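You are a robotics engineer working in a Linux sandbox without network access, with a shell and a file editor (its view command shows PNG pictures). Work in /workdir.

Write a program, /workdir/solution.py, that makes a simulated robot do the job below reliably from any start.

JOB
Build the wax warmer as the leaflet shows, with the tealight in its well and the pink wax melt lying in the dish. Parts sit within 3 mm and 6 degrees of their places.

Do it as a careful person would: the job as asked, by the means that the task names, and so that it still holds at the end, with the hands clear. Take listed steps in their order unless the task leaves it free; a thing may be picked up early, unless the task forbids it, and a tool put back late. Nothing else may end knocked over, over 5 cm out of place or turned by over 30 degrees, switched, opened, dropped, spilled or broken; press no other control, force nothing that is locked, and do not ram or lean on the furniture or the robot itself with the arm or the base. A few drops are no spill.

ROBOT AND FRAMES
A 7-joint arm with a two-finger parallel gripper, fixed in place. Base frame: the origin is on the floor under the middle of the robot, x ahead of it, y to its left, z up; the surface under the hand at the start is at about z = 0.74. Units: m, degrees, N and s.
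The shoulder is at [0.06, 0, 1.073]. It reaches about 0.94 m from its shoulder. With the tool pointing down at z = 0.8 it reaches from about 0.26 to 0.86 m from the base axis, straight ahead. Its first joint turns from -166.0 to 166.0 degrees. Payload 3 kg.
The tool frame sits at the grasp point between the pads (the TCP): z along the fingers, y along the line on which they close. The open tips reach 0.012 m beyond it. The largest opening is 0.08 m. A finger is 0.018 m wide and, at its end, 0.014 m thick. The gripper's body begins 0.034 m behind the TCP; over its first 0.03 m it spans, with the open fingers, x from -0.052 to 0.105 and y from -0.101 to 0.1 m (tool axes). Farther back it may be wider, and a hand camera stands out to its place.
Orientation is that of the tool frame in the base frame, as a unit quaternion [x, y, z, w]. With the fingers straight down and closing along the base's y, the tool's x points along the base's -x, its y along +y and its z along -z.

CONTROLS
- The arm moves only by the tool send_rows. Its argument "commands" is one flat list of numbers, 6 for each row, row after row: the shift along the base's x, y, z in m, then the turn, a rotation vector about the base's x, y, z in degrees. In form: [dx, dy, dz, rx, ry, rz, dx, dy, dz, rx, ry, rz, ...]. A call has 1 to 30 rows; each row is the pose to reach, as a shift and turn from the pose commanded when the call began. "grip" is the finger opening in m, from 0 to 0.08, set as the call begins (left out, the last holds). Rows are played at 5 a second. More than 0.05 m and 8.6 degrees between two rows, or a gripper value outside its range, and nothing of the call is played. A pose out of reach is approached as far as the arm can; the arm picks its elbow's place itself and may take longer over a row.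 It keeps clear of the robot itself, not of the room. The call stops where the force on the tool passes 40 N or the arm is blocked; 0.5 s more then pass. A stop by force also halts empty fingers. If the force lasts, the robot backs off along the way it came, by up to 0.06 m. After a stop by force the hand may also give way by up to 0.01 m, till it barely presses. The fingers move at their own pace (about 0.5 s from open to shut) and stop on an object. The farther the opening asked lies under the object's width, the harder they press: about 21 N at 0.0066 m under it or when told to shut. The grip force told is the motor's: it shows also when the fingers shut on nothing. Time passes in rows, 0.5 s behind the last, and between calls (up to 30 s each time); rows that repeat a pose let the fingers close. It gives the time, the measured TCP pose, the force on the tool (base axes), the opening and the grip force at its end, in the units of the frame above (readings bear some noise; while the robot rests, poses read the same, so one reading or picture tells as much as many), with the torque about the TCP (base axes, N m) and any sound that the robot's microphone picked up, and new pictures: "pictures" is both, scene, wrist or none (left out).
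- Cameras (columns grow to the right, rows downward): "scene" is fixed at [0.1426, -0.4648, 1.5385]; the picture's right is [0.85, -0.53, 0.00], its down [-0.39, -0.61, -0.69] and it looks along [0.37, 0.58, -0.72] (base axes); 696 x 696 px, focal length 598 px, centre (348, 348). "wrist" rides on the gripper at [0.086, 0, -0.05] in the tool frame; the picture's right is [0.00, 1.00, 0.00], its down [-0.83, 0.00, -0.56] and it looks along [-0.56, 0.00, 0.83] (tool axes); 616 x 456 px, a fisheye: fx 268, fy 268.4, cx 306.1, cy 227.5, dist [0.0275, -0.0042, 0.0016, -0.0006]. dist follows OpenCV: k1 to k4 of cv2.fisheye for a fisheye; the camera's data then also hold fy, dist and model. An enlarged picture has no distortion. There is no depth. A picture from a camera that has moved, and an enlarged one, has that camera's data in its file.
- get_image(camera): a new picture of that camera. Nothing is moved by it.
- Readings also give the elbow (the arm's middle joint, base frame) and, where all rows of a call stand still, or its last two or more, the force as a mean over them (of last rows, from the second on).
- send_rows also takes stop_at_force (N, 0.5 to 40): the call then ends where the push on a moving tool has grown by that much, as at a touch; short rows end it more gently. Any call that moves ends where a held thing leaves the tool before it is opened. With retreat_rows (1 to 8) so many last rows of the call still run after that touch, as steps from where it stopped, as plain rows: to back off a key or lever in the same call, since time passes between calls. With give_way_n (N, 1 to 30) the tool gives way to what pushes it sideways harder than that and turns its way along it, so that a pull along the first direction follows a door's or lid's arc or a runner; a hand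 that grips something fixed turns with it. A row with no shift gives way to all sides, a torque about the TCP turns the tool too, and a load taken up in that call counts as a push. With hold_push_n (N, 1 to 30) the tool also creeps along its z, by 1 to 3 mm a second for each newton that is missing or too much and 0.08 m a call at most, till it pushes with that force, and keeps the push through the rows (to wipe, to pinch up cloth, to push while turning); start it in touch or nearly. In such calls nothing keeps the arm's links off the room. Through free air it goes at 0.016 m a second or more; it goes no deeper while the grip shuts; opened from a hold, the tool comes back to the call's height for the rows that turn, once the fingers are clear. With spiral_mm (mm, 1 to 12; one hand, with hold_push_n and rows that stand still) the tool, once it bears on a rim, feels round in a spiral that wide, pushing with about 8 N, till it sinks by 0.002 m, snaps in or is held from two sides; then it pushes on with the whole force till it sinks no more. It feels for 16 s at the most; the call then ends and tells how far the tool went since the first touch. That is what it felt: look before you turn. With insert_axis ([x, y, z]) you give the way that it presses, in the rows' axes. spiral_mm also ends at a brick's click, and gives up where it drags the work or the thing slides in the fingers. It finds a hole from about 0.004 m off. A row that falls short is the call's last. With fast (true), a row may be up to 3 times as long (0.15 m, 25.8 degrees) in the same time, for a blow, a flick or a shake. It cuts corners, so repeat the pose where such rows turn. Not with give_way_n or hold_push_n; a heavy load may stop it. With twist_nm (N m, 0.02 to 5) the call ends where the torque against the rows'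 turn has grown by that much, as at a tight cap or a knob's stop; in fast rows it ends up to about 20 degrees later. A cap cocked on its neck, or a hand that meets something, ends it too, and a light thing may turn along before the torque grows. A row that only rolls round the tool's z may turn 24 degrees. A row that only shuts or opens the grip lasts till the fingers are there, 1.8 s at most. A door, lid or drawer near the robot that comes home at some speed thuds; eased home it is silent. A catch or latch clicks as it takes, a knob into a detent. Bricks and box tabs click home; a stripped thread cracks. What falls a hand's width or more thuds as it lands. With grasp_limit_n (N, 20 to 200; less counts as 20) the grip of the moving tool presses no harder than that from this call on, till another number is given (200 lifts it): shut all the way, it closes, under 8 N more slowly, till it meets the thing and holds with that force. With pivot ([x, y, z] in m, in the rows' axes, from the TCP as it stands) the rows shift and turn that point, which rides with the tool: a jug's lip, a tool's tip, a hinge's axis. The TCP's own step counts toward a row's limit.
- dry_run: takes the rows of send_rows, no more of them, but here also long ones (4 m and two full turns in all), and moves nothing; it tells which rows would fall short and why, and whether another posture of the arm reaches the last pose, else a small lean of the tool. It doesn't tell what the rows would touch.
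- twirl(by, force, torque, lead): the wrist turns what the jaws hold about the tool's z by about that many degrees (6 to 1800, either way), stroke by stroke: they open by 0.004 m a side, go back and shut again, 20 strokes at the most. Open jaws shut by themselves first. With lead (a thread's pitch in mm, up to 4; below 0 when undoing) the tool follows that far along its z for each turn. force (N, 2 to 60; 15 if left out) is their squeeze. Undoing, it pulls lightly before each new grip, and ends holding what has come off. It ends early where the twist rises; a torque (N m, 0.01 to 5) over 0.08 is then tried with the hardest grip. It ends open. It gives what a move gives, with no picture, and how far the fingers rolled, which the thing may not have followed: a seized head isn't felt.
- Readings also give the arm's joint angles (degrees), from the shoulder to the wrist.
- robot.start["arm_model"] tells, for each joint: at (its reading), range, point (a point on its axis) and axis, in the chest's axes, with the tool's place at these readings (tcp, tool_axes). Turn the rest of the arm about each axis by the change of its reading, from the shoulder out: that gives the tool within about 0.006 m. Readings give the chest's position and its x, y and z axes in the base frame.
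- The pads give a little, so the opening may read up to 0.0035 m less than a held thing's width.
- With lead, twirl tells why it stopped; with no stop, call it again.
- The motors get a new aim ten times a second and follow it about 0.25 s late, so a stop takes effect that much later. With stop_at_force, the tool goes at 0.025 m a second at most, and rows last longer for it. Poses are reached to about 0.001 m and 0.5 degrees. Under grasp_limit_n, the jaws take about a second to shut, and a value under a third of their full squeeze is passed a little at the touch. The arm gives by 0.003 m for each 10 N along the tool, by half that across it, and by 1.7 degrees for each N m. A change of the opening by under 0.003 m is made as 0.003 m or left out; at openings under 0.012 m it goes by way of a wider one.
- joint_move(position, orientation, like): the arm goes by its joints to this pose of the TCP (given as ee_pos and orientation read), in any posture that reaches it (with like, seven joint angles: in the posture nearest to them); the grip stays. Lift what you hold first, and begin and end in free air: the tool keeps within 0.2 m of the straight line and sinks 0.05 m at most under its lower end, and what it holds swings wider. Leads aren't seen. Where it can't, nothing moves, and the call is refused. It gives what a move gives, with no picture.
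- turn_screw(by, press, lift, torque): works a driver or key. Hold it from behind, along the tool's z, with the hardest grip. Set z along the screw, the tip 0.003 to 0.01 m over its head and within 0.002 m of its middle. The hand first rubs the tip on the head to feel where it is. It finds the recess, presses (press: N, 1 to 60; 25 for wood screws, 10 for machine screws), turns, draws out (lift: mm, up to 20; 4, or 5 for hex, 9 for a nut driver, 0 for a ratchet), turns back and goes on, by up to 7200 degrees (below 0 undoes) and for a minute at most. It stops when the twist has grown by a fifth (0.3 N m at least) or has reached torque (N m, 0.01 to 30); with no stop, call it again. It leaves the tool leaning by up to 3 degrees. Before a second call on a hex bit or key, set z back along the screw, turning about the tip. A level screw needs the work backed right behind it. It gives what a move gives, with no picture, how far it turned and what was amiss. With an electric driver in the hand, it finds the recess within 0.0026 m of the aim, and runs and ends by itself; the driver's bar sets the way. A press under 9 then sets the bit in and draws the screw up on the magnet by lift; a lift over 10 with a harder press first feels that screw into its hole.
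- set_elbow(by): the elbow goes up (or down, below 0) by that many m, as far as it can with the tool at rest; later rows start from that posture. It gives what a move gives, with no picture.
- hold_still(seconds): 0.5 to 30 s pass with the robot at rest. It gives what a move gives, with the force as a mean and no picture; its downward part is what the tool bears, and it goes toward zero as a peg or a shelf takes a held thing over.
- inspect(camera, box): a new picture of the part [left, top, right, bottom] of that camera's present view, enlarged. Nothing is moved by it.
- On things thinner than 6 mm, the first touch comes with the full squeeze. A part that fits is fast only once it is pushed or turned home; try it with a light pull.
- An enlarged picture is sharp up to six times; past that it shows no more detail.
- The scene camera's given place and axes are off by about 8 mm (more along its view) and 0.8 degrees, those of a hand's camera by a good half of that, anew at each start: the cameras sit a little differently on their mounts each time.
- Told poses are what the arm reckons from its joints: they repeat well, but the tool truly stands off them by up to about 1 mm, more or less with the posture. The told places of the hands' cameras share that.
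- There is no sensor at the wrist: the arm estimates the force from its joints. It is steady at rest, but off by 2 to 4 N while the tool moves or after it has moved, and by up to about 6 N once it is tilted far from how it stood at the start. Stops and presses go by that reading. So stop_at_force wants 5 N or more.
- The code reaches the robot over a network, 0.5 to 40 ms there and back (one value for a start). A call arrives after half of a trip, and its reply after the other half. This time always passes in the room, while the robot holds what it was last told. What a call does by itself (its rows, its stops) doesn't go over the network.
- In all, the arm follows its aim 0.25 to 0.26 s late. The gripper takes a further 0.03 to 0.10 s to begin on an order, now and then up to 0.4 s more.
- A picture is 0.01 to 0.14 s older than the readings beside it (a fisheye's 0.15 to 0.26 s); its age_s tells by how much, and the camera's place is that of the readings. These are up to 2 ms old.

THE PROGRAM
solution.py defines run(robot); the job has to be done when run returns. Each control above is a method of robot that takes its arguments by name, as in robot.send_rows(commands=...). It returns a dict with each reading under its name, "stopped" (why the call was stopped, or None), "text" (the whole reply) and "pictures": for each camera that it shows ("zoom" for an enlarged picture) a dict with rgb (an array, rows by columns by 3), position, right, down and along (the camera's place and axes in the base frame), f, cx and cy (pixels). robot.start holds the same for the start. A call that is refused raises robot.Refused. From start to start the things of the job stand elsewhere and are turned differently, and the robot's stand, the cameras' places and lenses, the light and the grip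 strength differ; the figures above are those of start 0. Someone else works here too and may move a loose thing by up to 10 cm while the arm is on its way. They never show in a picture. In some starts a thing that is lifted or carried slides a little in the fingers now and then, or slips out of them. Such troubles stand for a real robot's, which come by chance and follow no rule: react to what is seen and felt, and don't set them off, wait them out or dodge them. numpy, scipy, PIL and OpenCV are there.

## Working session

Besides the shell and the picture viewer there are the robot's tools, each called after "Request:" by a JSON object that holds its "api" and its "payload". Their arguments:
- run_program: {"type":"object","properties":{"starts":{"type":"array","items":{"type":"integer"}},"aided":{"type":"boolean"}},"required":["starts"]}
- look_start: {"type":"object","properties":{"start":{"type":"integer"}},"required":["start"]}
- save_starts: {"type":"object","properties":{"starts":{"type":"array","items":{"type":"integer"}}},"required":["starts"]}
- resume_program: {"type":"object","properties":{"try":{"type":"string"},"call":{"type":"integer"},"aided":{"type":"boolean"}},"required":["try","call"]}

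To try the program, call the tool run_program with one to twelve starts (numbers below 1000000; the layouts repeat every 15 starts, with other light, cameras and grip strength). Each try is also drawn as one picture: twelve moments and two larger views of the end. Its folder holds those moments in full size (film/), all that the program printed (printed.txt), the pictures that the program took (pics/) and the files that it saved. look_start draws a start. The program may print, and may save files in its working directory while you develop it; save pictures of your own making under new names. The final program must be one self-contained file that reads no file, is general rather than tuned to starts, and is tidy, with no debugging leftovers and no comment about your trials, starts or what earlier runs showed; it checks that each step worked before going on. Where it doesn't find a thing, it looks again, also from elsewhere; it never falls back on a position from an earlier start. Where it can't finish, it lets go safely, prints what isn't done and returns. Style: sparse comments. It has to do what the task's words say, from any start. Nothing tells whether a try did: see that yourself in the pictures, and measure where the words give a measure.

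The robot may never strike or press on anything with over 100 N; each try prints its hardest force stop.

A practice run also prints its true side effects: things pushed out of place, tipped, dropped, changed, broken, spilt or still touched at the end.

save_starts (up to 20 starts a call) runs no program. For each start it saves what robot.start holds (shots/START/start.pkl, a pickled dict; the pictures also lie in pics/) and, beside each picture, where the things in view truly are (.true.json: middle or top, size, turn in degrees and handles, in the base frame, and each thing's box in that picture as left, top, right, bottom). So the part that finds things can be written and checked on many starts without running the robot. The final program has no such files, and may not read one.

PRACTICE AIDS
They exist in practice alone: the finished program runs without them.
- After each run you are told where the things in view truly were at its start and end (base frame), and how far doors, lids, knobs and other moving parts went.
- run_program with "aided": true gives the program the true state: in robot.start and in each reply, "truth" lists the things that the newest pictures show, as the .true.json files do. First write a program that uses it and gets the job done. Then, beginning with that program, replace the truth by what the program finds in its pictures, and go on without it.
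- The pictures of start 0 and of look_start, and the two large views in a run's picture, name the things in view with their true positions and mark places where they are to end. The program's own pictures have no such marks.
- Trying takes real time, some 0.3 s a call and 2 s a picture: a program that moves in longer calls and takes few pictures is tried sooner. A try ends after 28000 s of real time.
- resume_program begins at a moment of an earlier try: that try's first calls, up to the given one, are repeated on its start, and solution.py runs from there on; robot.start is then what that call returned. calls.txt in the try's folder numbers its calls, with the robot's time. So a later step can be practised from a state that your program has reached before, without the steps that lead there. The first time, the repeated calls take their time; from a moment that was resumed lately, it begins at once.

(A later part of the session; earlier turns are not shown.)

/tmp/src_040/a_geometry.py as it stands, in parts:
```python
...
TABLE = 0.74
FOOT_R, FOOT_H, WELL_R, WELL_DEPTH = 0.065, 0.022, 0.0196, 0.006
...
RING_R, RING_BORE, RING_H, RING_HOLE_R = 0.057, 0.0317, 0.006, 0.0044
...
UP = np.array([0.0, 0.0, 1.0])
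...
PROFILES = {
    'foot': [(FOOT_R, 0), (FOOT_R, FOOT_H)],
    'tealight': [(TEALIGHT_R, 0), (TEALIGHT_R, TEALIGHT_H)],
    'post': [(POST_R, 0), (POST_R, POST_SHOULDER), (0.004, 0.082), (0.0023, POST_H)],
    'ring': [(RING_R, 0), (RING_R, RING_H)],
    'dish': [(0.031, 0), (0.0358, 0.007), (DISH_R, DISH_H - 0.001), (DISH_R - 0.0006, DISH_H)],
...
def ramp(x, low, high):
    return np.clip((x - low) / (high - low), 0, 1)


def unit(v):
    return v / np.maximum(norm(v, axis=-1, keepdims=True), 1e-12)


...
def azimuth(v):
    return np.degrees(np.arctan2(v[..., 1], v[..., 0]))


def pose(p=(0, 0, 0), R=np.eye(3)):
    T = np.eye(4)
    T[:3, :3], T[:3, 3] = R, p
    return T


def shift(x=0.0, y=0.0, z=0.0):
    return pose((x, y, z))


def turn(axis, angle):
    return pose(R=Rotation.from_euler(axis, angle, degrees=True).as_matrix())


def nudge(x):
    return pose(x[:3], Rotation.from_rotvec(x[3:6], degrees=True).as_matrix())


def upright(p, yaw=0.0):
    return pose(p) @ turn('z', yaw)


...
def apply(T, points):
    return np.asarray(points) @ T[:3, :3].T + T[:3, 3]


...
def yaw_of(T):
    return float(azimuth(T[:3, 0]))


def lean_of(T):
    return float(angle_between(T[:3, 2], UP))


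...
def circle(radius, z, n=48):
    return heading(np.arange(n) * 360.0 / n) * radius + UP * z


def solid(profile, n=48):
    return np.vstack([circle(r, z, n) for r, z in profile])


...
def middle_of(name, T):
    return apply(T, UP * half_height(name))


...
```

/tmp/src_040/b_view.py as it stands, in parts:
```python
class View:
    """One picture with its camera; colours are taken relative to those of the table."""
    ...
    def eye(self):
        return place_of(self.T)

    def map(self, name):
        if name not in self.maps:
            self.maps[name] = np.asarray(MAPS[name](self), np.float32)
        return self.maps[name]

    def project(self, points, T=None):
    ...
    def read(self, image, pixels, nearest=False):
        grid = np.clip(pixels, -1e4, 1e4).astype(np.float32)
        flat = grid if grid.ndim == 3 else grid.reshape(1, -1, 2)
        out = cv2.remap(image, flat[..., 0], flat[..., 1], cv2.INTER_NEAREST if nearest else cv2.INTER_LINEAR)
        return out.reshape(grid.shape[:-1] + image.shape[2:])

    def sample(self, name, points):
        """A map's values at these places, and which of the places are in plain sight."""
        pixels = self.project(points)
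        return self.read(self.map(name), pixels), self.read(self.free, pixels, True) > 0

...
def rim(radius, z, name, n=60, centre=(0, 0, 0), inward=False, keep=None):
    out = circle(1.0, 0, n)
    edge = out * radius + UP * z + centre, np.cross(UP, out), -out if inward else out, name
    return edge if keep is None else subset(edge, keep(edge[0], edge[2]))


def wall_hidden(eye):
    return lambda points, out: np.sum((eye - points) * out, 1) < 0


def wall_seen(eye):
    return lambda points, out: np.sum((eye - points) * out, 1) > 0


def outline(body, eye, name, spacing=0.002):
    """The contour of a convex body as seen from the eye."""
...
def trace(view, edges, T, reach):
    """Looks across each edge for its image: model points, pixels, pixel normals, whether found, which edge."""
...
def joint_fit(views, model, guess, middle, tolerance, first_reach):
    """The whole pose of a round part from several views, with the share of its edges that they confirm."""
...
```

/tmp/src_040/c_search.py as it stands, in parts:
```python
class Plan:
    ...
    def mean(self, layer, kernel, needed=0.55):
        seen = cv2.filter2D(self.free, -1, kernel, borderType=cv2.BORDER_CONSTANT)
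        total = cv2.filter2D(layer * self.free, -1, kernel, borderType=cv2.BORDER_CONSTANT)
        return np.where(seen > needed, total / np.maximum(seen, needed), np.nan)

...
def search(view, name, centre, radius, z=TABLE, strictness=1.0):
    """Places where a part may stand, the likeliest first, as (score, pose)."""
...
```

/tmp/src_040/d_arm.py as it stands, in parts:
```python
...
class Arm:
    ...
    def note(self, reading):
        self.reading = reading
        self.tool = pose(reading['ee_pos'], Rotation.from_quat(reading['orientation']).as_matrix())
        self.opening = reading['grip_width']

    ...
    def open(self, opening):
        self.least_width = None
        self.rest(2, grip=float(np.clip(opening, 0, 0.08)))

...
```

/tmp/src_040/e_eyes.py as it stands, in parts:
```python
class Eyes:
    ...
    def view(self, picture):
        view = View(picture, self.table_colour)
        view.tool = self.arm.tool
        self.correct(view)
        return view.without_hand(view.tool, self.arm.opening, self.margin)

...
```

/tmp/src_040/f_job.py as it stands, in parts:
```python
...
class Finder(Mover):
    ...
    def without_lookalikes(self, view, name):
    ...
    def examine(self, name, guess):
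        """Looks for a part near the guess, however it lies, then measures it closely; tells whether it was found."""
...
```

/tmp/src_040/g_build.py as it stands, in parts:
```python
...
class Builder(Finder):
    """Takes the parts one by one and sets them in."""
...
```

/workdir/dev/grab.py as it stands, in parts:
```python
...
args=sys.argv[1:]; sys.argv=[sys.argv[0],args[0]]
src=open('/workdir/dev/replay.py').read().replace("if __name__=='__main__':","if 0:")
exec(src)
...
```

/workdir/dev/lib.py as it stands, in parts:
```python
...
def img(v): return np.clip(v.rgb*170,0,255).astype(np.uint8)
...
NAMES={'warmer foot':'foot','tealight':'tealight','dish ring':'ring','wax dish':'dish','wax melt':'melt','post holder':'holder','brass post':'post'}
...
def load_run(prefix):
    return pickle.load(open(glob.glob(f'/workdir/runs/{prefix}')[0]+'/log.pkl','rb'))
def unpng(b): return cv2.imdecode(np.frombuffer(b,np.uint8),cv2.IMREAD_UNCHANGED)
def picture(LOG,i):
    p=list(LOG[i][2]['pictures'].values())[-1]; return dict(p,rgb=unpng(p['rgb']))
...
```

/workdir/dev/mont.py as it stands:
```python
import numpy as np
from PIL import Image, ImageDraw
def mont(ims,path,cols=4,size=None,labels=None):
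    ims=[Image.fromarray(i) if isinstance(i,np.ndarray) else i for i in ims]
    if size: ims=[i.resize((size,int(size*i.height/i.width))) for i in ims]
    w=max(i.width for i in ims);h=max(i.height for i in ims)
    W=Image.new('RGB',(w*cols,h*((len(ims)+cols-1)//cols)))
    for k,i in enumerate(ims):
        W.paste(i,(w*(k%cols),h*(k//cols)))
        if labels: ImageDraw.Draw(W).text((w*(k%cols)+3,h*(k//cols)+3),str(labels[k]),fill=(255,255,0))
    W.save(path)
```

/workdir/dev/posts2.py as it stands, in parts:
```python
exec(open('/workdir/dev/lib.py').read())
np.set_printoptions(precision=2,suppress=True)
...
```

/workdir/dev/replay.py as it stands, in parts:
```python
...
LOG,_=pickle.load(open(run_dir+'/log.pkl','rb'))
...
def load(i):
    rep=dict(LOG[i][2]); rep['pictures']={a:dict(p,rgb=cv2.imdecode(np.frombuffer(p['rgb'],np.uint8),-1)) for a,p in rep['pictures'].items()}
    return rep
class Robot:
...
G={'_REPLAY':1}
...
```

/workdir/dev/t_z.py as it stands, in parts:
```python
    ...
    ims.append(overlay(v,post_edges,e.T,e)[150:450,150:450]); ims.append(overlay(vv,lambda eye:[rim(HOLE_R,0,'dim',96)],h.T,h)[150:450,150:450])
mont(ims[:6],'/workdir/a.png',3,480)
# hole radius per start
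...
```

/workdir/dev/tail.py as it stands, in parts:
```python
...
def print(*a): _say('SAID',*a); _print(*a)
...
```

```bash
cd /workdir && cat dev/replay.py dev/lib.py; for r in 82 85 75; do echo == $r; grep -n "DROP\|^examine ring\|^find ring" runs/039_start$r/trace.txt | head -9; n=$(grep -n "^find ring" runs/039_start$r/trace.txt | head -1 | cut -d: -f1); sed -n "$((n-8)),$((n+8))p" runs/039_start$r/trace.txt | cut -c1-150; done
```

```text
# replay.py RUN [-c]: plays the logged replies to the run's source (or the current solution.py)
import sys,glob,pickle
import numpy as np, cv2
run_dir=glob.glob(f'/workdir/runs/{sys.argv[1]}')[0]
LOG,_=pickle.load(open(run_dir+'/log.pkl','rb'))
class Stop(BaseException): pass
def load(i):
    rep=dict(LOG[i][2]); rep['pictures']={a:dict(p,rgb=cv2.imdecode(np.frombuffer(p['rgb'],np.uint8),-1)) for a,p in rep['pictures'].items()}
    return rep
class Robot:
    class Refused(Exception): pass
    def __init__(s): s.i=0; s.start=load(0)
    def __getattr__(s,n):
        def g(**k):
            s.i+=1
            if s.i>=len(LOG) or LOG[s.i][0]!=n or s.i==globals().get('UNTIL'): print('DIVERGED at',s.i,n,file=sys.stderr); raise Stop
            return load(s.i)
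        return g
G={'_REPLAY':1}
exec(compile(open('/workdir/solution.py').read() if '-c' in sys.argv else open(run_dir+'/source.txt').read(),'solution','exec'),G)
if __name__=='__main__':
    try: G['run'](Robot())
    except Stop: pass
import glob,sys,pickle,json,time,os
sys.path.insert(0,'/workdir/dev')
from mont import mont
for f in sorted(glob.glob('/workdir/src/*.py')): exec(compile(open(f).read(),f,'exec'))
np.set_printoptions(precision=4,suppress=True,linewidth=170)
def img(v): return np.clip(v.rgb*170,0,255).astype(np.uint8)
def overlay(v,model,T,fit=None):
    im=img(v); im[v.free==0]=(im[v.free==0]*.6+[0,0,70]).astype(np.uint8)
    for P,_,_,_ in model(apply(inv(T),v.eye)):
        for q in np.clip(v.project(apply(T,P)),-999,2000): cv2.circle(im,tuple(int(a*16) for a in q),14,(255,0,0),-1,cv2.LINE_AA,4)
    if fit is not None and fit.count:
        for q in fit.pixels[~fit.inliers]: cv2.circle(im,tuple(int(a*16) for a in q),18,(0,255,0),-1,cv2.LINE_AA,4)
    return im
NAMES={'warmer foot':'foot','tealight':'tealight','dish ring':'ring','wax dish':'dish','wax melt':'melt','post holder':'holder','brass post':'post'}
def layout(s):
    T={}
    for c in('scene','wrist'):
        for t in json.load(open(f'/workdir/shots/{s%15}/pics/000_{c}.true.json'))['things']:
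            if t['name'] in NAMES and (c=='scene' or t['name']!='brass post'): T.setdefault(NAMES[t['name']],[]).append(t)
    T['holder']=[T['post'][1]]
    return T

class FakeRobot:
    Refused=KeyError
    def __init__(s,n): s.start=pickle.load(open(f'/workdir/shots/{n}/start.pkl','rb'))
def builder(n):
    b=Builder(FakeRobot(n)); L=layout(n)
    for k in('foot','tealight','ring','dish','melt'):
        t=L[k][0]; b.note(k,upright(t['centre'][:2]+[t['foot_top_z'][0]],t['yaw']+90))
    t=L['holder'][0]; b.note('holder',upright(t['centre'][:2]+[TABLE],t['yaw']))
    b.world.leaflet=find_leaflet(View(b.arm.robot.start['pictures']['scene']))[1]
    return b
def load_run(prefix):
    return pickle.load(open(glob.glob(f'/workdir/runs/{prefix}')[0]+'/log.pkl','rb'))
def unpng(b): return cv2.imdecode(np.frombuffer(b,np.uint8),cv2.IMREAD_UNCHANGED)
def picture(LOG,i):
    p=list(LOG[i][2]['pictures'].values())[-1]; return dict(p,rgb=unpng(p['rgb']))
def fit_view(LOG,f):
    v=View(picture(LOG,f['call']),table_colour=f['colour']); v.T=f['camera']; v.free=unpng(f['free']); return v
== 82
65:DROP on purpose row 12 15
128:DROP on purpose row 9 19
187:DROP on purpose row 8 14
193:find ring
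194:examine ring
203:examine ring
211:examine ring
219:examine ring
227:find ring
  #156 t235 rows8  [ 586.8 -245.3  781.8] F [ 0.7  0.9 -1.3] w25.8 
line_up ring
DROP on purpose row 8 14
  #157 t240 rows14  [548.6 -85.4 866.5] F [ 1.1  1.1 -0.3] w0.0 
TROUBLE Dropped it slipped out of the fingers
recover ring
  #158 t241 rows2 {'grip': 0.038} [548.6 -85.4 866.5] F [ 1.   0.9 -0.4] w38.0 
  #159 t243 rows9  [547.7 -85.  906.1] F [1.  0.9 0.1] w38.0 
find ring
examine ring
  #160 t245 rows6  [588.  -65.1 974.4] F [2.1 1.2 0.5] w38.0 
  MOVED dish ring [0.63, -0.237, 0.755] [0.595, -0.086, 0.794] -63.0 -20.0 70
  #162 t249 rows18  [588.  -65.7 975. ] F [0.5 1.2 0.8] w38.0 
    examined False 
survey
  #165 t254 rows9  [ 563.5  136.2 1029.7] F [0.5 0.9 0.2] w38.0 
  #167 t257 rows11  [ 560.7 -145.1 1030.1] F [-0.1  0.3 -0.6] w38.0 
== 85
69:DROP on purpose row 8 16
157:DROP on purpose row 8 20
216:DROP on purpose row 9 16
222:find ring
223:examine ring
232:examine ring
236:examine ring
244:examine ring
248:examine ring
  #176 t252 rows8  [522.9 272.6 781.4] F [ 0.1 -0.5 -1.8] w25.4 
line_up ring
DROP on purpose row 9 16
  #177 t256 rows16  [438.5 338.4 866.5] F [-1.  -0.4 -1.4] w0.0 
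TROUBLE Dropped it slipped out of the fingers
recover ring
  #178 t258 rows2 {'grip': 0.038} [438.5 338.4 866.5] F [-0.7 -0.4 -1.6] w38.0 
  #179 t260 rows9  [438.7 338.9 906.3] F [ 1.1 -1.  -0.6] w38.0 
find ring
examine ring
  #180 t262 rows6  [432.1 381.8 975.3] F [-2.  -0.2 -0.8] w38.0 
  MOVED dish ring [0.551, 0.306, 0.755] [0.457, 0.397, 0.793] -28.0 46.0 67
  #182 t266 rows18  [432.  381.8 975.2] F [-0.8 -0.8 -1.9] w38.0 
    examined False 
survey
  #185 t270 rows17  [ 538.6  215.9 1030.4] F [-1.5 -0.2  0. ] w38.0 
  #187 t273 rows11  [ 373.8  443.6 1029.7] F [-0.7 -0.7 -0.3] w38.0 
== 75
73:DROP on purpose row 11 15
292:DROP on purpose row 12 18
359:DROP on purpose row 9 12
365:find ring
366:examine ring
376:examine ring
380:examine ring
384:examine ring
393:examine ring
  #295 t467 rows8  [581.5 -40.7 781.6] F [ 1.3  2.5 -3.2] w25.0 
line_up ring
DROP on purpose row 9 12
  #296 t472 rows12  [632.   89.6 867.4] F [-0.4  1.3 -0.6] w0.0 
TROUBLE Dropped it slipped out of the fingers
recover ring
  #297 t473 rows2 {'grip': 0.038} [632.   89.6 867.4] F [-0.4  1.3 -0.5] w37.8 
  #298 t475 rows9  [632.2  88.9 907. ] F [-0.6  0.3 -0.9] w37.8 
find ring
examine ring
  #299 t477 rows6  [610.7 128.  974.6] F [ 0.3 -0.1 -2.1] w37.8 
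  MOVED dish ring [0.54, -0.023, 0.755] [0.598, 0.13, 0.806] -88.0 -151.0 49
  #301 t481 rows18  [611.1 128.3 975. ] F [0.3 0.7 0.4] w37.8 
    examined False 
survey
  #304 t486 rows17  [ 579.5  -52.6 1020.3] F [-1.5  1.5 -1. ] w37.8 
  #305 t488 rows6  [ 572.9  -91.5 1029.9] F [-1.7  2.2  0.2] w37.8 
```

```bash
cd /workdir && cat > dev/views.py <<'E'
# views.py RUN name count out.pkl : replays and saves the first wide view pairs of examine(name)
import sys,pickle
args=sys.argv[1:]; sys.argv=[sys.argv[0],args[0]]
exec(open('/workdir/dev/replay.py').read().replace("if __name__=='__main__':","if 0:"))
G['_DROPS'].clear(); B=G['Builder']; f=B.two_views; out=[]
def g(s,name,T,look):
    vs=f(s,name,T,look)
    if name==args[1] and vs[0].dist is not None:
        tr=[t for v in vs for t in G['_things'](LOG[v.call][2]) if G['_NAMES'].get(t['name'])==name]
        st=dict(poses=dict(s.world.poses),parents=dict(s.world.parents),leaflet=s.world.leaflet,done=list(s.done),holes=dict(s.holes),table_places=s.table_places,failed=list(s.failed),aim=s.arm.aim,opening=s.arm.opening,start=load(0),held=None,guess=T,truth=tr,views=[dict(v.__dict__,maps={}) for v in vs])
        out.append(st); pickle.dump(out,open(args[3],'wb'))
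        if len(out)>=int(args[2]): raise Stop
    return vs
B.two_views=g; G['_print']=lambda *a:None
try: G['run'](Robot())
except Stop: pass
print(len(out),[ (o['truth'][0] if o['truth'] else None) for o in out][:1],file=sys.stderr)
E
for r in 82 85 75; do python3 dev/views.py 039_start$r ring 3 /tmp/v$r.pkl & done; wait
cat > /tmp/t1.py <<'E'
exec(open('/workdir/dev/lib.py').read())
ims=[]
for r in (82,85,75):
    for st in pickle.load(open(f'/tmp/v{r}.pkl','rb'))[:1]:
        for d in st['views']:
            v=View.__new__(View); v.__dict__.update(d)
            c=v.project(np.array(st['truth'][0]['centre'])).astype(int); sl=np.s_[max(c[1]-130,0):c[1]+130,max(c[0]-130,0):c[0]+130]
            im=img(v); im[v.free==0]=(im[v.free==0]*.6+[0,0,70]).astype(np.uint8); ims.append(im[sl]); ims.append(np.repeat((v.map('black')*v.free*255).astype(np.uint8)[...,None],3,2)[sl])
mont(ims,'/workdir/a.png',4,330)
E
python3 /tmp/t1.py
```

```text
DIVERGED at 111 get_image
0 []
DIVERGED at 120 get_image
0 []
3 [{'name': 'dish ring', 'centre': [0.595, -0.086, 0.794], 'size': [0.114, 0.114, 0.006], 'yaw': -20.0, 'tilt': 70, 'foot_top_z': [0.721, 0.867]}]
Traceback (most recent call last):
  File "/tmp/t1.py", line 4, in <module>
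    for st in pickle.load(open(f'/tmp/v{r}.pkl','rb'))[:1]:
                          ~~~~^^^^^^^^^^^^^^^^^^^^^^^
FileNotFoundError: [Errno 2] No such file or directory: '/tmp/v85.pkl'
```

View /workdir/a.png

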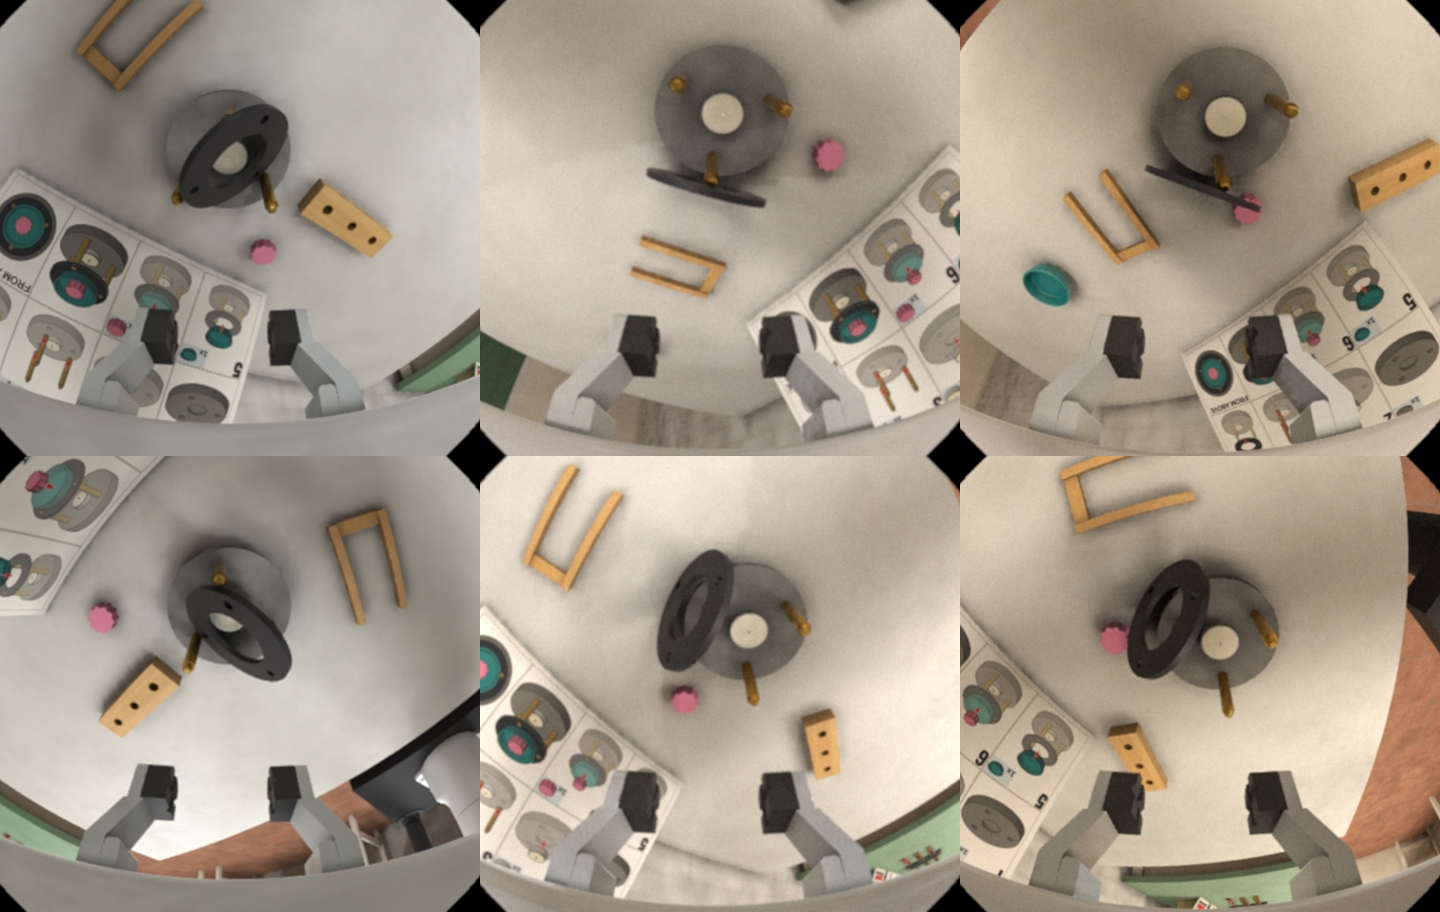

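```bash
cd /workdir && cat > dev/pairs.py <<'E'
import re
exec(open('/workdir/dev/lib.py').read())
def pairs(run,name):
    LOG,F=load_run(run); tr=open(f'/workdir/runs/{run}/trace.txt').read()
    m=re.search(r'offset \[(.*?)\] mount \[(.*?)\] \[(.*?)\]',tr); v=[np.array([float(x) for x in g.split()]) for g in m.groups()]
    m=re.findall(r'leaflet \[(.*?)\] lean \S+ yaw (\S+)',tr)[0]; leaf=upright(np.array([float(x) for x in m[0].split()])/1e3,float(m[1]))
    def load(i):
        rep=dict(LOG[i][2]); rep['pictures']={a:dict(p,rgb=unpng(p['rgb'])) for a,p in rep['pictures'].items()}; return rep
    class R:
        start=load(0); Refused=KeyError
    b=Builder(R()); e=b.eyes; e.offset=v[0]/1e3; e.mount=nudge(np.r_[v[1]/1e3,v[2]/10]); e.margin=.0012; e.table_colour=F[-1]['colour']; b.world.leaflet=leaf
    foot=[f['T'] for f in F if f['name']=='foot' and f['q']>.6 and f['who'] in('fit','calibrate')][-1]; b.world.poses['foot']=upright(np.r_[foot[:2,3],TABLE],yaw_of(foot))
    for blk in re.findall(r'^examine %s\n(.*?)examined (\w+)'%name,tr,re.S|re.M):
        first=int(re.search(r'#(\d+)',blk[0]).group(1)); calls=[i for i in range(first,len(LOG)) if LOG[i][0]=='get_image'][:2]
        views=[]; truth=[]
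        for i in calls:
            j=max(k for k in range(i+1) if 'ee_pos' in LOG[k][2]); b.arm.note(LOG[j][2])
            views.append(b.without_lookalikes(e.view(picture(LOG,i)),name)); t=LOG[i][2].get('truth') or []
            truth+=[x for x in (t['things'] if isinstance(t,dict) else t) if NAMES.get(x['name'])==name]
        aim=apply(b.arm.tool,[0,0,.14])
        yield b,views,truth,aim,blk[1],calls
E
cat > /tmp/t1.py <<'E'
exec(open('/workdir/dev/pairs.py').read())
ims=[]
for r in (82,85,75):
    for b,views,truth,aim,ok,calls in pairs(f'039_start{r}','ring'):
        print(r,calls,aim,truth[0])
        for v in views:
            c=v.project(np.array(truth[0]['centre'])).astype(int); sl=np.s_[max(c[1]-130,0):c[1]+130,max(c[0]-130,0):c[0]+130]
            im=img(v); im[v.free==0]=(im[v.free==0]*.6+[0,0,70]).astype(np.uint8); ims.append(im[sl]); ims.append(np.repeat((v.map('black')*v.free*255).astype(np.uint8)[...,None],3,2)[sl])
        break
mont(ims,'/workdir/a.png',4,330)
E
python3 /tmp/t1.py; grep -l "^examine ring" runs/*/trace.txt | wc -l
```

```text
82 [161, 163] [ 0.5877 -0.0658  0.835 ] {'name': 'dish ring', 'centre': [0.595, -0.086, 0.794], 'size': [0.114, 0.114, 0.006], 'yaw': -20.0, 'tilt': 70, 'foot_top_z': [0.721, 0.867]}
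85 [181, 183] [0.4321 0.3814 0.8352] {'name': 'dish ring', 'centre': [0.457, 0.397, 0.793], 'size': [0.114, 0.114, 0.006], 'yaw': 46.0, 'tilt': 67, 'foot_top_z': [0.721, 0.865]}
75 [300, 302] [0.6115 0.1278 0.835 ] {'name': 'dish ring', 'centre': [0.598, 0.13, 0.806], 'size': [0.114, 0.114, 0.006], 'yaw': -151.0, 'tilt': 49, 'foot_top_z': [0.744, 0.869]}
31
```

View /workdir/a.png

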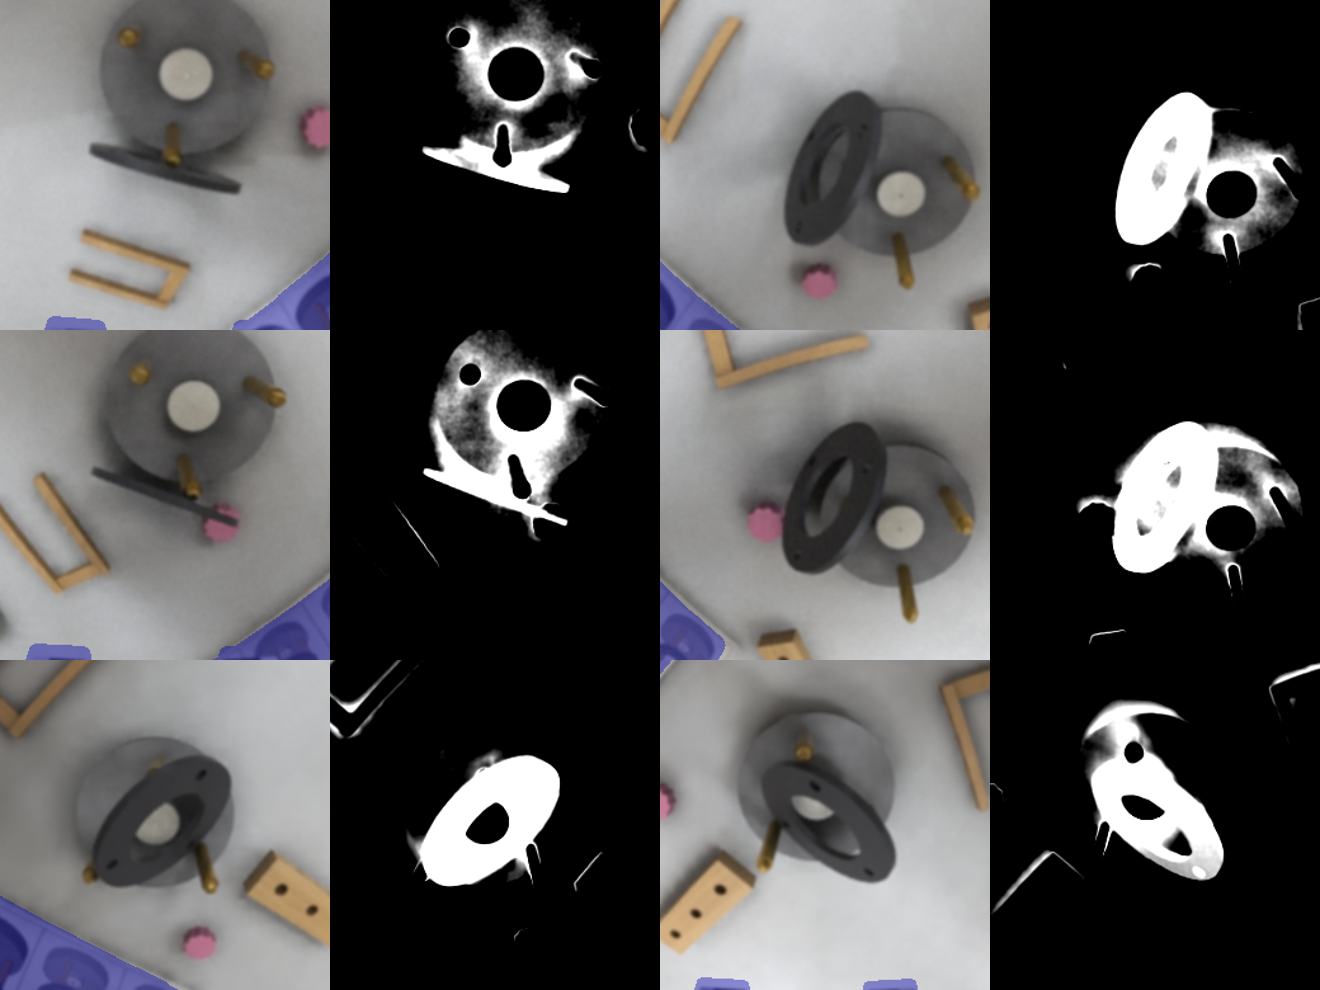

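```bash
cd /workdir && cat > /tmp/t2.py <<'E'
exec(open('/workdir/dev/pairs.py').read())
def plain_ring_edges(eye):
    near = RING_H * (eye[2] > RING_H / 2)
    return [outline(solid(PROFILES['ring'], 120), eye, 'low red', 0.003),
            rim(RING_BORE, near, 'low red', inward=True, keep=wall_hidden(eye)),
            rim(RING_BORE, RING_H - near, 'low red', inward=True, keep=wall_seen(eye))]
def propped_rings(views, centre):
    """Rough poses of a ring that stands on its edge, by its dark outline in all the views."""
    steps = np.arange(-0.09, 0.091, 0.007)
    feet = np.stack(np.meshgrid(centre[0] + steps, centre[1] + steps, [TABLE, TABLE + FOOT_H]), -1).reshape(-1, 1, 3)
    found = []
    for yaw, lean in itertools.product(range(0, 360, 15), range(32, 90, 12)):
        T = turn('z', yaw) @ turn('y', lean)
        out, middles = apply(T, circle(1.0, 0, 20)), feet + UP * RING_R * np.sin(np.radians(lean))
        score = 0.0
        for view in views:
            across = unit(np.cross(np.cross(T[:3, 2], out), centre - view.eye))
            across *= np.sign(np.sum(across * out, 1))[:, None]
            (inner, seen), (outer, also_seen) = (view.sample('light', middles + offsets) for offsets in
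                                                 (out * (RING_R - 0.007), out * RING_R + across * 0.009))
            score += (np.tanh((outer - inner) / 0.3) * ramp(-inner, 0.4, 0.8) * (seen & also_seen)).mean(1)
        found.append((score.max(), pose(middles[score.argmax(), 0]) @ T @ shift(z=-RING_H / 2)))
    return sorted(found, key=lambda f: -f[0])[:4]
for r in (82,85,75):
    for n,(b,views,truth,aim,ok,calls) in enumerate(pairs(f'039_start{r}','ring')):
        if not truth or norm((aim-truth[0]['centre'])[:2])>.1: continue
        t0=time.time(); res=propped_rings(views,aim); print(r,calls,truth[0]['tilt'],'%.1fs'%(time.time()-t0),(aim-truth[0]['centre'])*1e3)
        for s,T in res:
            sh,T2=joint_fit(views,plain_ring_edges,T,.003,.0005,.008)
            print('   %.2f lean %.0f az %.0f'%(s,lean_of(T),azimuth(T[:3,2])),((middle_of('ring',T)-truth[0]['centre'])*1e3).round(),'-> %.2f lean %.1f az %.0f'%(sh,lean_of(T2),azimuth(T2[:3,2])),((middle_of('ring',T2)-truth[0]['centre'])*1e3).round(1))
        if n>3: break
E
python3 /tmp/t2.py
```

```text
82 [161, 163] 70 0.8s [-7.2586 20.1924 41.0003]
   1.82 lean 68 az -75 [ 1.  0. -1.] -> 0.50 lean 70.1 az -76 [ 0.5 -0.3 -1.1]
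   1.31 lean 68 az -60 [-6.  7. -1.] -> 0.27 lean 67.3 az -66 [-1.2  7.3 -6.5]
   1.20 lean 56 az -75 [ 1.  7. 15.] -> 0.21 lean 59.2 az -77 [-1.5  7.4 17.4]
   1.18 lean 80 az -75 [1. 7. 2.] -> 0.51 lean 70.1 az -76 [ 0.5 -0.3 -1.1]
82 [172, 174] 70 0.8s [-18.5411  60.5558  41.0011]
   1.83 lean 68 az -75 [-4. -1. -1.] -> 0.57 lean 70.4 az -77 [ 0.7 -0.1 -0. ]
   1.28 lean 68 az -90 [-4.  6. -1.] -> 0.57 lean 69.8 az -79 [ 0.6  0.7 -4.6]
   1.22 lean 80 az -75 [ 3. -1.  2.] -> 0.57 lean 70.3 az -77 [ 0.7 -0.1 -0.1]
   1.16 lean 56 az -75 [ 3.  6. -7.] -> 0.57 lean 70.3 az -77 [ 0.7 -0.1  0. ]
82 [183, 185] 70 0.8s [-17.8952  60.4146  40.9022]
   1.79 lean 68 az -75 [-3. -2. -1.] -> 0.54 lean 70.0 az -77 [ 0.6 -0.  -0.6]
   1.27 lean 80 az -75 [ 4. -2.  2.] -> 0.61 lean 70.4 az -76 [ 0.6  0.2 -1.2]
   1.21 lean 68 az -90 [-3.  5. -1.] -> 0.61 lean 70.3 az -76 [ 0.6  0.2 -1.2]
   1.17 lean 56 az -75 [-3.  5. -7.] -> 0.62 lean 70.4 az -76 [ 0.6  0.2 -1.2]
82 [194, 196] 70 0.8s [-17.0554  61.2596  41.1011]
   1.83 lean 68 az -75 [-2. -1. -1.] -> 0.61 lean 70.1 az -77 [ 0.7 -0.2 -0.5]
   1.33 lean 68 az -90 [-2.  6. -1.] -> 0.20 lean 73.1 az -83 [-1.4  5.1 -0.1]
   1.21 lean 56 az -75 [ 5.  6. -7.] -> 0.59 lean 70.1 az -77 [ 0.7 -0.2 -0.5]
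   1.16 lean 80 az -75 [ 5. -1.  2.] -> 0.61 lean 70.1 az -77 [ 0.7 -0.2 -0.5]
82 [200, 202] 70 0.8s [-6.5224 20.4642 41.1003]
   1.75 lean 68 az -75 [-6.  0. -1.] -> 0.50 lean 70.6 az -76 [ 0.5  0.2 -1.2]
   1.62 lean 80 az -75 [1. 7. 2.] -> 0.56 lean 78.2 az -74 [-0.9  2.9 -0.6]
   1.24 lean 68 az -90 [ 1.  0. -1.] -> 0.50 lean 70.7 az -76 [ 0.5  0.2 -1.2]
   1.18 lean 32 az -60 [-13.  28.  -2.] -> 0.15 lean 33.6 az -60 [-14.6  33.9  -0.8]
85 [181, 183] 67 0.8s [-24.897  -15.5822  42.2006]
   1.60 lean 68 az -15 [-3. -1. -0.] -> 0.43 lean 66.0 az -10 [-0.6  2.  -6.6]
   1.43 lean 68 az 0 [-3. -1. -0.] -> 0.59 lean 67.1 az -7 [ 0.2 -0.5 -0.2]
   1.38 lean 80 az -15 [-3. -1.  3.] -> 0.25 lean 80.5 az -11 [-2.7  2.6 11.2]
   1.38 lean 56 az 0 [-3.  6. -6.] -> 0.57 lean 66.8 az -7 [ 0.3 -0.7  0.2]
85 [192, 194] 67 0.8s [ 50.6514  -8.8658 -37.9994]
   1.63 lean 68 az 0 [ 3. -1. -0.] -> 0.69 lean 66.9 az -7 [ 0.3 -0.6 -0.2]
   1.61 lean 68 az -15 [-4. -8. -0.] -> 0.68 lean 66.9 az -7 [ 0.3 -0.6 -0.2]
   1.55 lean 56 az 0 [-4. -1. -6.] -> 0.68 lean 66.9 az -7 [ 0.3 -0.6 -0.2]
   1.53 lean 56 az -15 [-4. -1. -6.] -> 0.69 lean 66.9 az -7 [ 0.3 -0.6 -0.2]
85 [196, 198] 67 0.8s [-66.2031   3.9436  42.2006]
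   1.40 lean 56 az -15 [-2.  5. -6.] -> 0.38 lean 65.1 az -8 [  0.3   3.8 -14.7]
   1.32 lean 80 az -15 [-2. -2.  3.] -> 0.32 lean 78.3 az -7 [-3.6 -0.5  1.6]
   1.30 lean 56 az -45 [-30. -16.  16.] -> 0.17 lean 49.9 az -45 [-28.1 -20.    4.4]
   1.29 lean 56 az 0 [-2. -2. -6.] -> 0.53 lean 65.7 az -7 [ 0.6  0.6 -4. ]
85 [207, 209] 67 0.8s [ 56.5654  11.9522 -37.8994]
   1.83 lean 68 az 0 [ 2. -1. -0.] -> 0.71 lean 66.8 az -7 [-0.1 -0.4 -0.3]
   1.66 lean 68 az -15 [ 2. -8. -0.] -> 0.71 lean 66.8 az -7 [-0.1 -0.4 -0.3]
   1.64 lean 56 az -15 [-5. -8. -6.] -> 0.71 lean 66.8 az -7 [-0.1 -0.4 -0.3]
   1.63 lean 56 az 0 [-5. -1. -6.] -> 0.71 lean 66.8 az -7 [-0.1 -0.4 -0.3]
85 [211, 213] 67 0.8s [-66.4241   3.1861  41.9014]
   1.37 lean 56 az -45 [-30. -17.  16.] -> 0.18 lean 49.4 az -45 [-27.6 -19.4   4.8]
   1.36 lean 56 az -15 [ -9. -10.  16.] -> 0.27 lean 51.7 az -13 [-10.4  -8.8  19.2]
   1.32 lean 80 az -15 [-2. -3.  3.] -> 0.31 lean 78.1 az -8 [-3.8  0.   1. ]
   1.28 lean 44 az -45 [-30. -17.   9.] -> 0.19 lean 49.3 az -45 [-27.2 -19.2   4.2]
75 [300, 302] 49 0.8s [13.5094 -2.1732 29.0014]
   1.87 lean 44 az 90 [ 1. -1. -4.] -> 0.67 lean 48.6 az 82 [0.8 0.6 0.1]
   1.81 lean 44 az 75 [ 1. -1. -4.] -> 0.66 lean 48.5 az 82 [0.8 0.6 0.1]
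   1.53 lean 56 az 75 [ 1. -1.  3.] -> 0.66 lean 48.6 az 82 [0.7 0.6 0.1]
   1.49 lean 56 az 60 [ -6.  -1. -19.] -> 0.23 lean 53.3 az 75 [-2.2 -2.3 -8.3]
75 [312, 314] 49 0.8s [ 13.9443   2.0775 -51.3986]
   1.62 lean 44 az 90 [ 1.  3. -4.] -> 0.59 lean 48.5 az 82 [0.7 0.9 0.1]
   1.50 lean 44 az 75 [ 8. -4. -4.] -> 0.59 lean 48.5 az 83 [0.7 0.9 0.1]
   1.40 lean 56 az 75 [ 1. -4.  3.] -> 0.60 lean 48.5 az 82 [0.7 0.9 0.1]
   1.38 lean 32 az 90 [  8.   3. -36.] -> 0.16 lean 38.7 az 84 [  6.9   8.2 -40.5]
75 [316, 318] 49 0.8s [ 66.34   -64.0983 -51.0989]
   1.26 lean 80 az -105 [  4. -14. -10.] -> 0.27 lean 82.9 az -100 [  2.4 -10.6 -13.2]
   1.20 lean 32 az 90 [ 11.   7. -36.] -> 0.16 lean 38.3 az 88 [ 17.3   1.9 -26.6]
   1.18 lean 44 az 105 [  4.   7. -26.] -> 0.17 lean 43.4 az 107 [  2.7   4.3 -20.2]
   1.17 lean 44 az 90 [ 11.  -0. -26.] -> 0.27 lean 42.0 az 86 [ 14.9   0.4 -19.1]
75 [320, 322] 49 0.8s [12.5599 -2.4422 29.4003]
   1.80 lean 44 az 75 [-0. -1. -4.] -> 0.57 lean 48.6 az 83 [ 0.8  0.8 -0.1]
   1.77 lean 44 az 90 [-0. -1. -4.] -> 0.59 lean 48.6 az 83 [0.8 0.8 0. ]
   1.42 lean 32 az 90 [  7.   6. -14.] -> 0.25 lean 34.8 az 95 [ 4.9  6.4 -1.5]
   1.42 lean 56 az 75 [-0. -8.  3.] -> 0.57 lean 48.6 az 83 [ 0.8  0.8 -0.1]
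75 [332, 334] 49 0.9s [ 13.7023   0.4341 -50.6978]
   1.69 lean 44 az 90 [ 1.  1. -4.] -> 0.58 lean 48.5 az 83 [0.7 0.8 0.4]
   1.49 lean 44 az 75 [ 8.  1. -4.] -> 0.58 lean 48.5 az 83 [0.7 0.8 0.4]
   1.47 lean 56 az 75 [ 1. -6.  3.] -> 0.58 lean 48.5 az 83 [0.7 0.8 0.4]
   1.36 lean 32 az 75 [  8.   1. -14.] -> 0.58 lean 48.5 az 83 [0.7 0.8 0.4]
```

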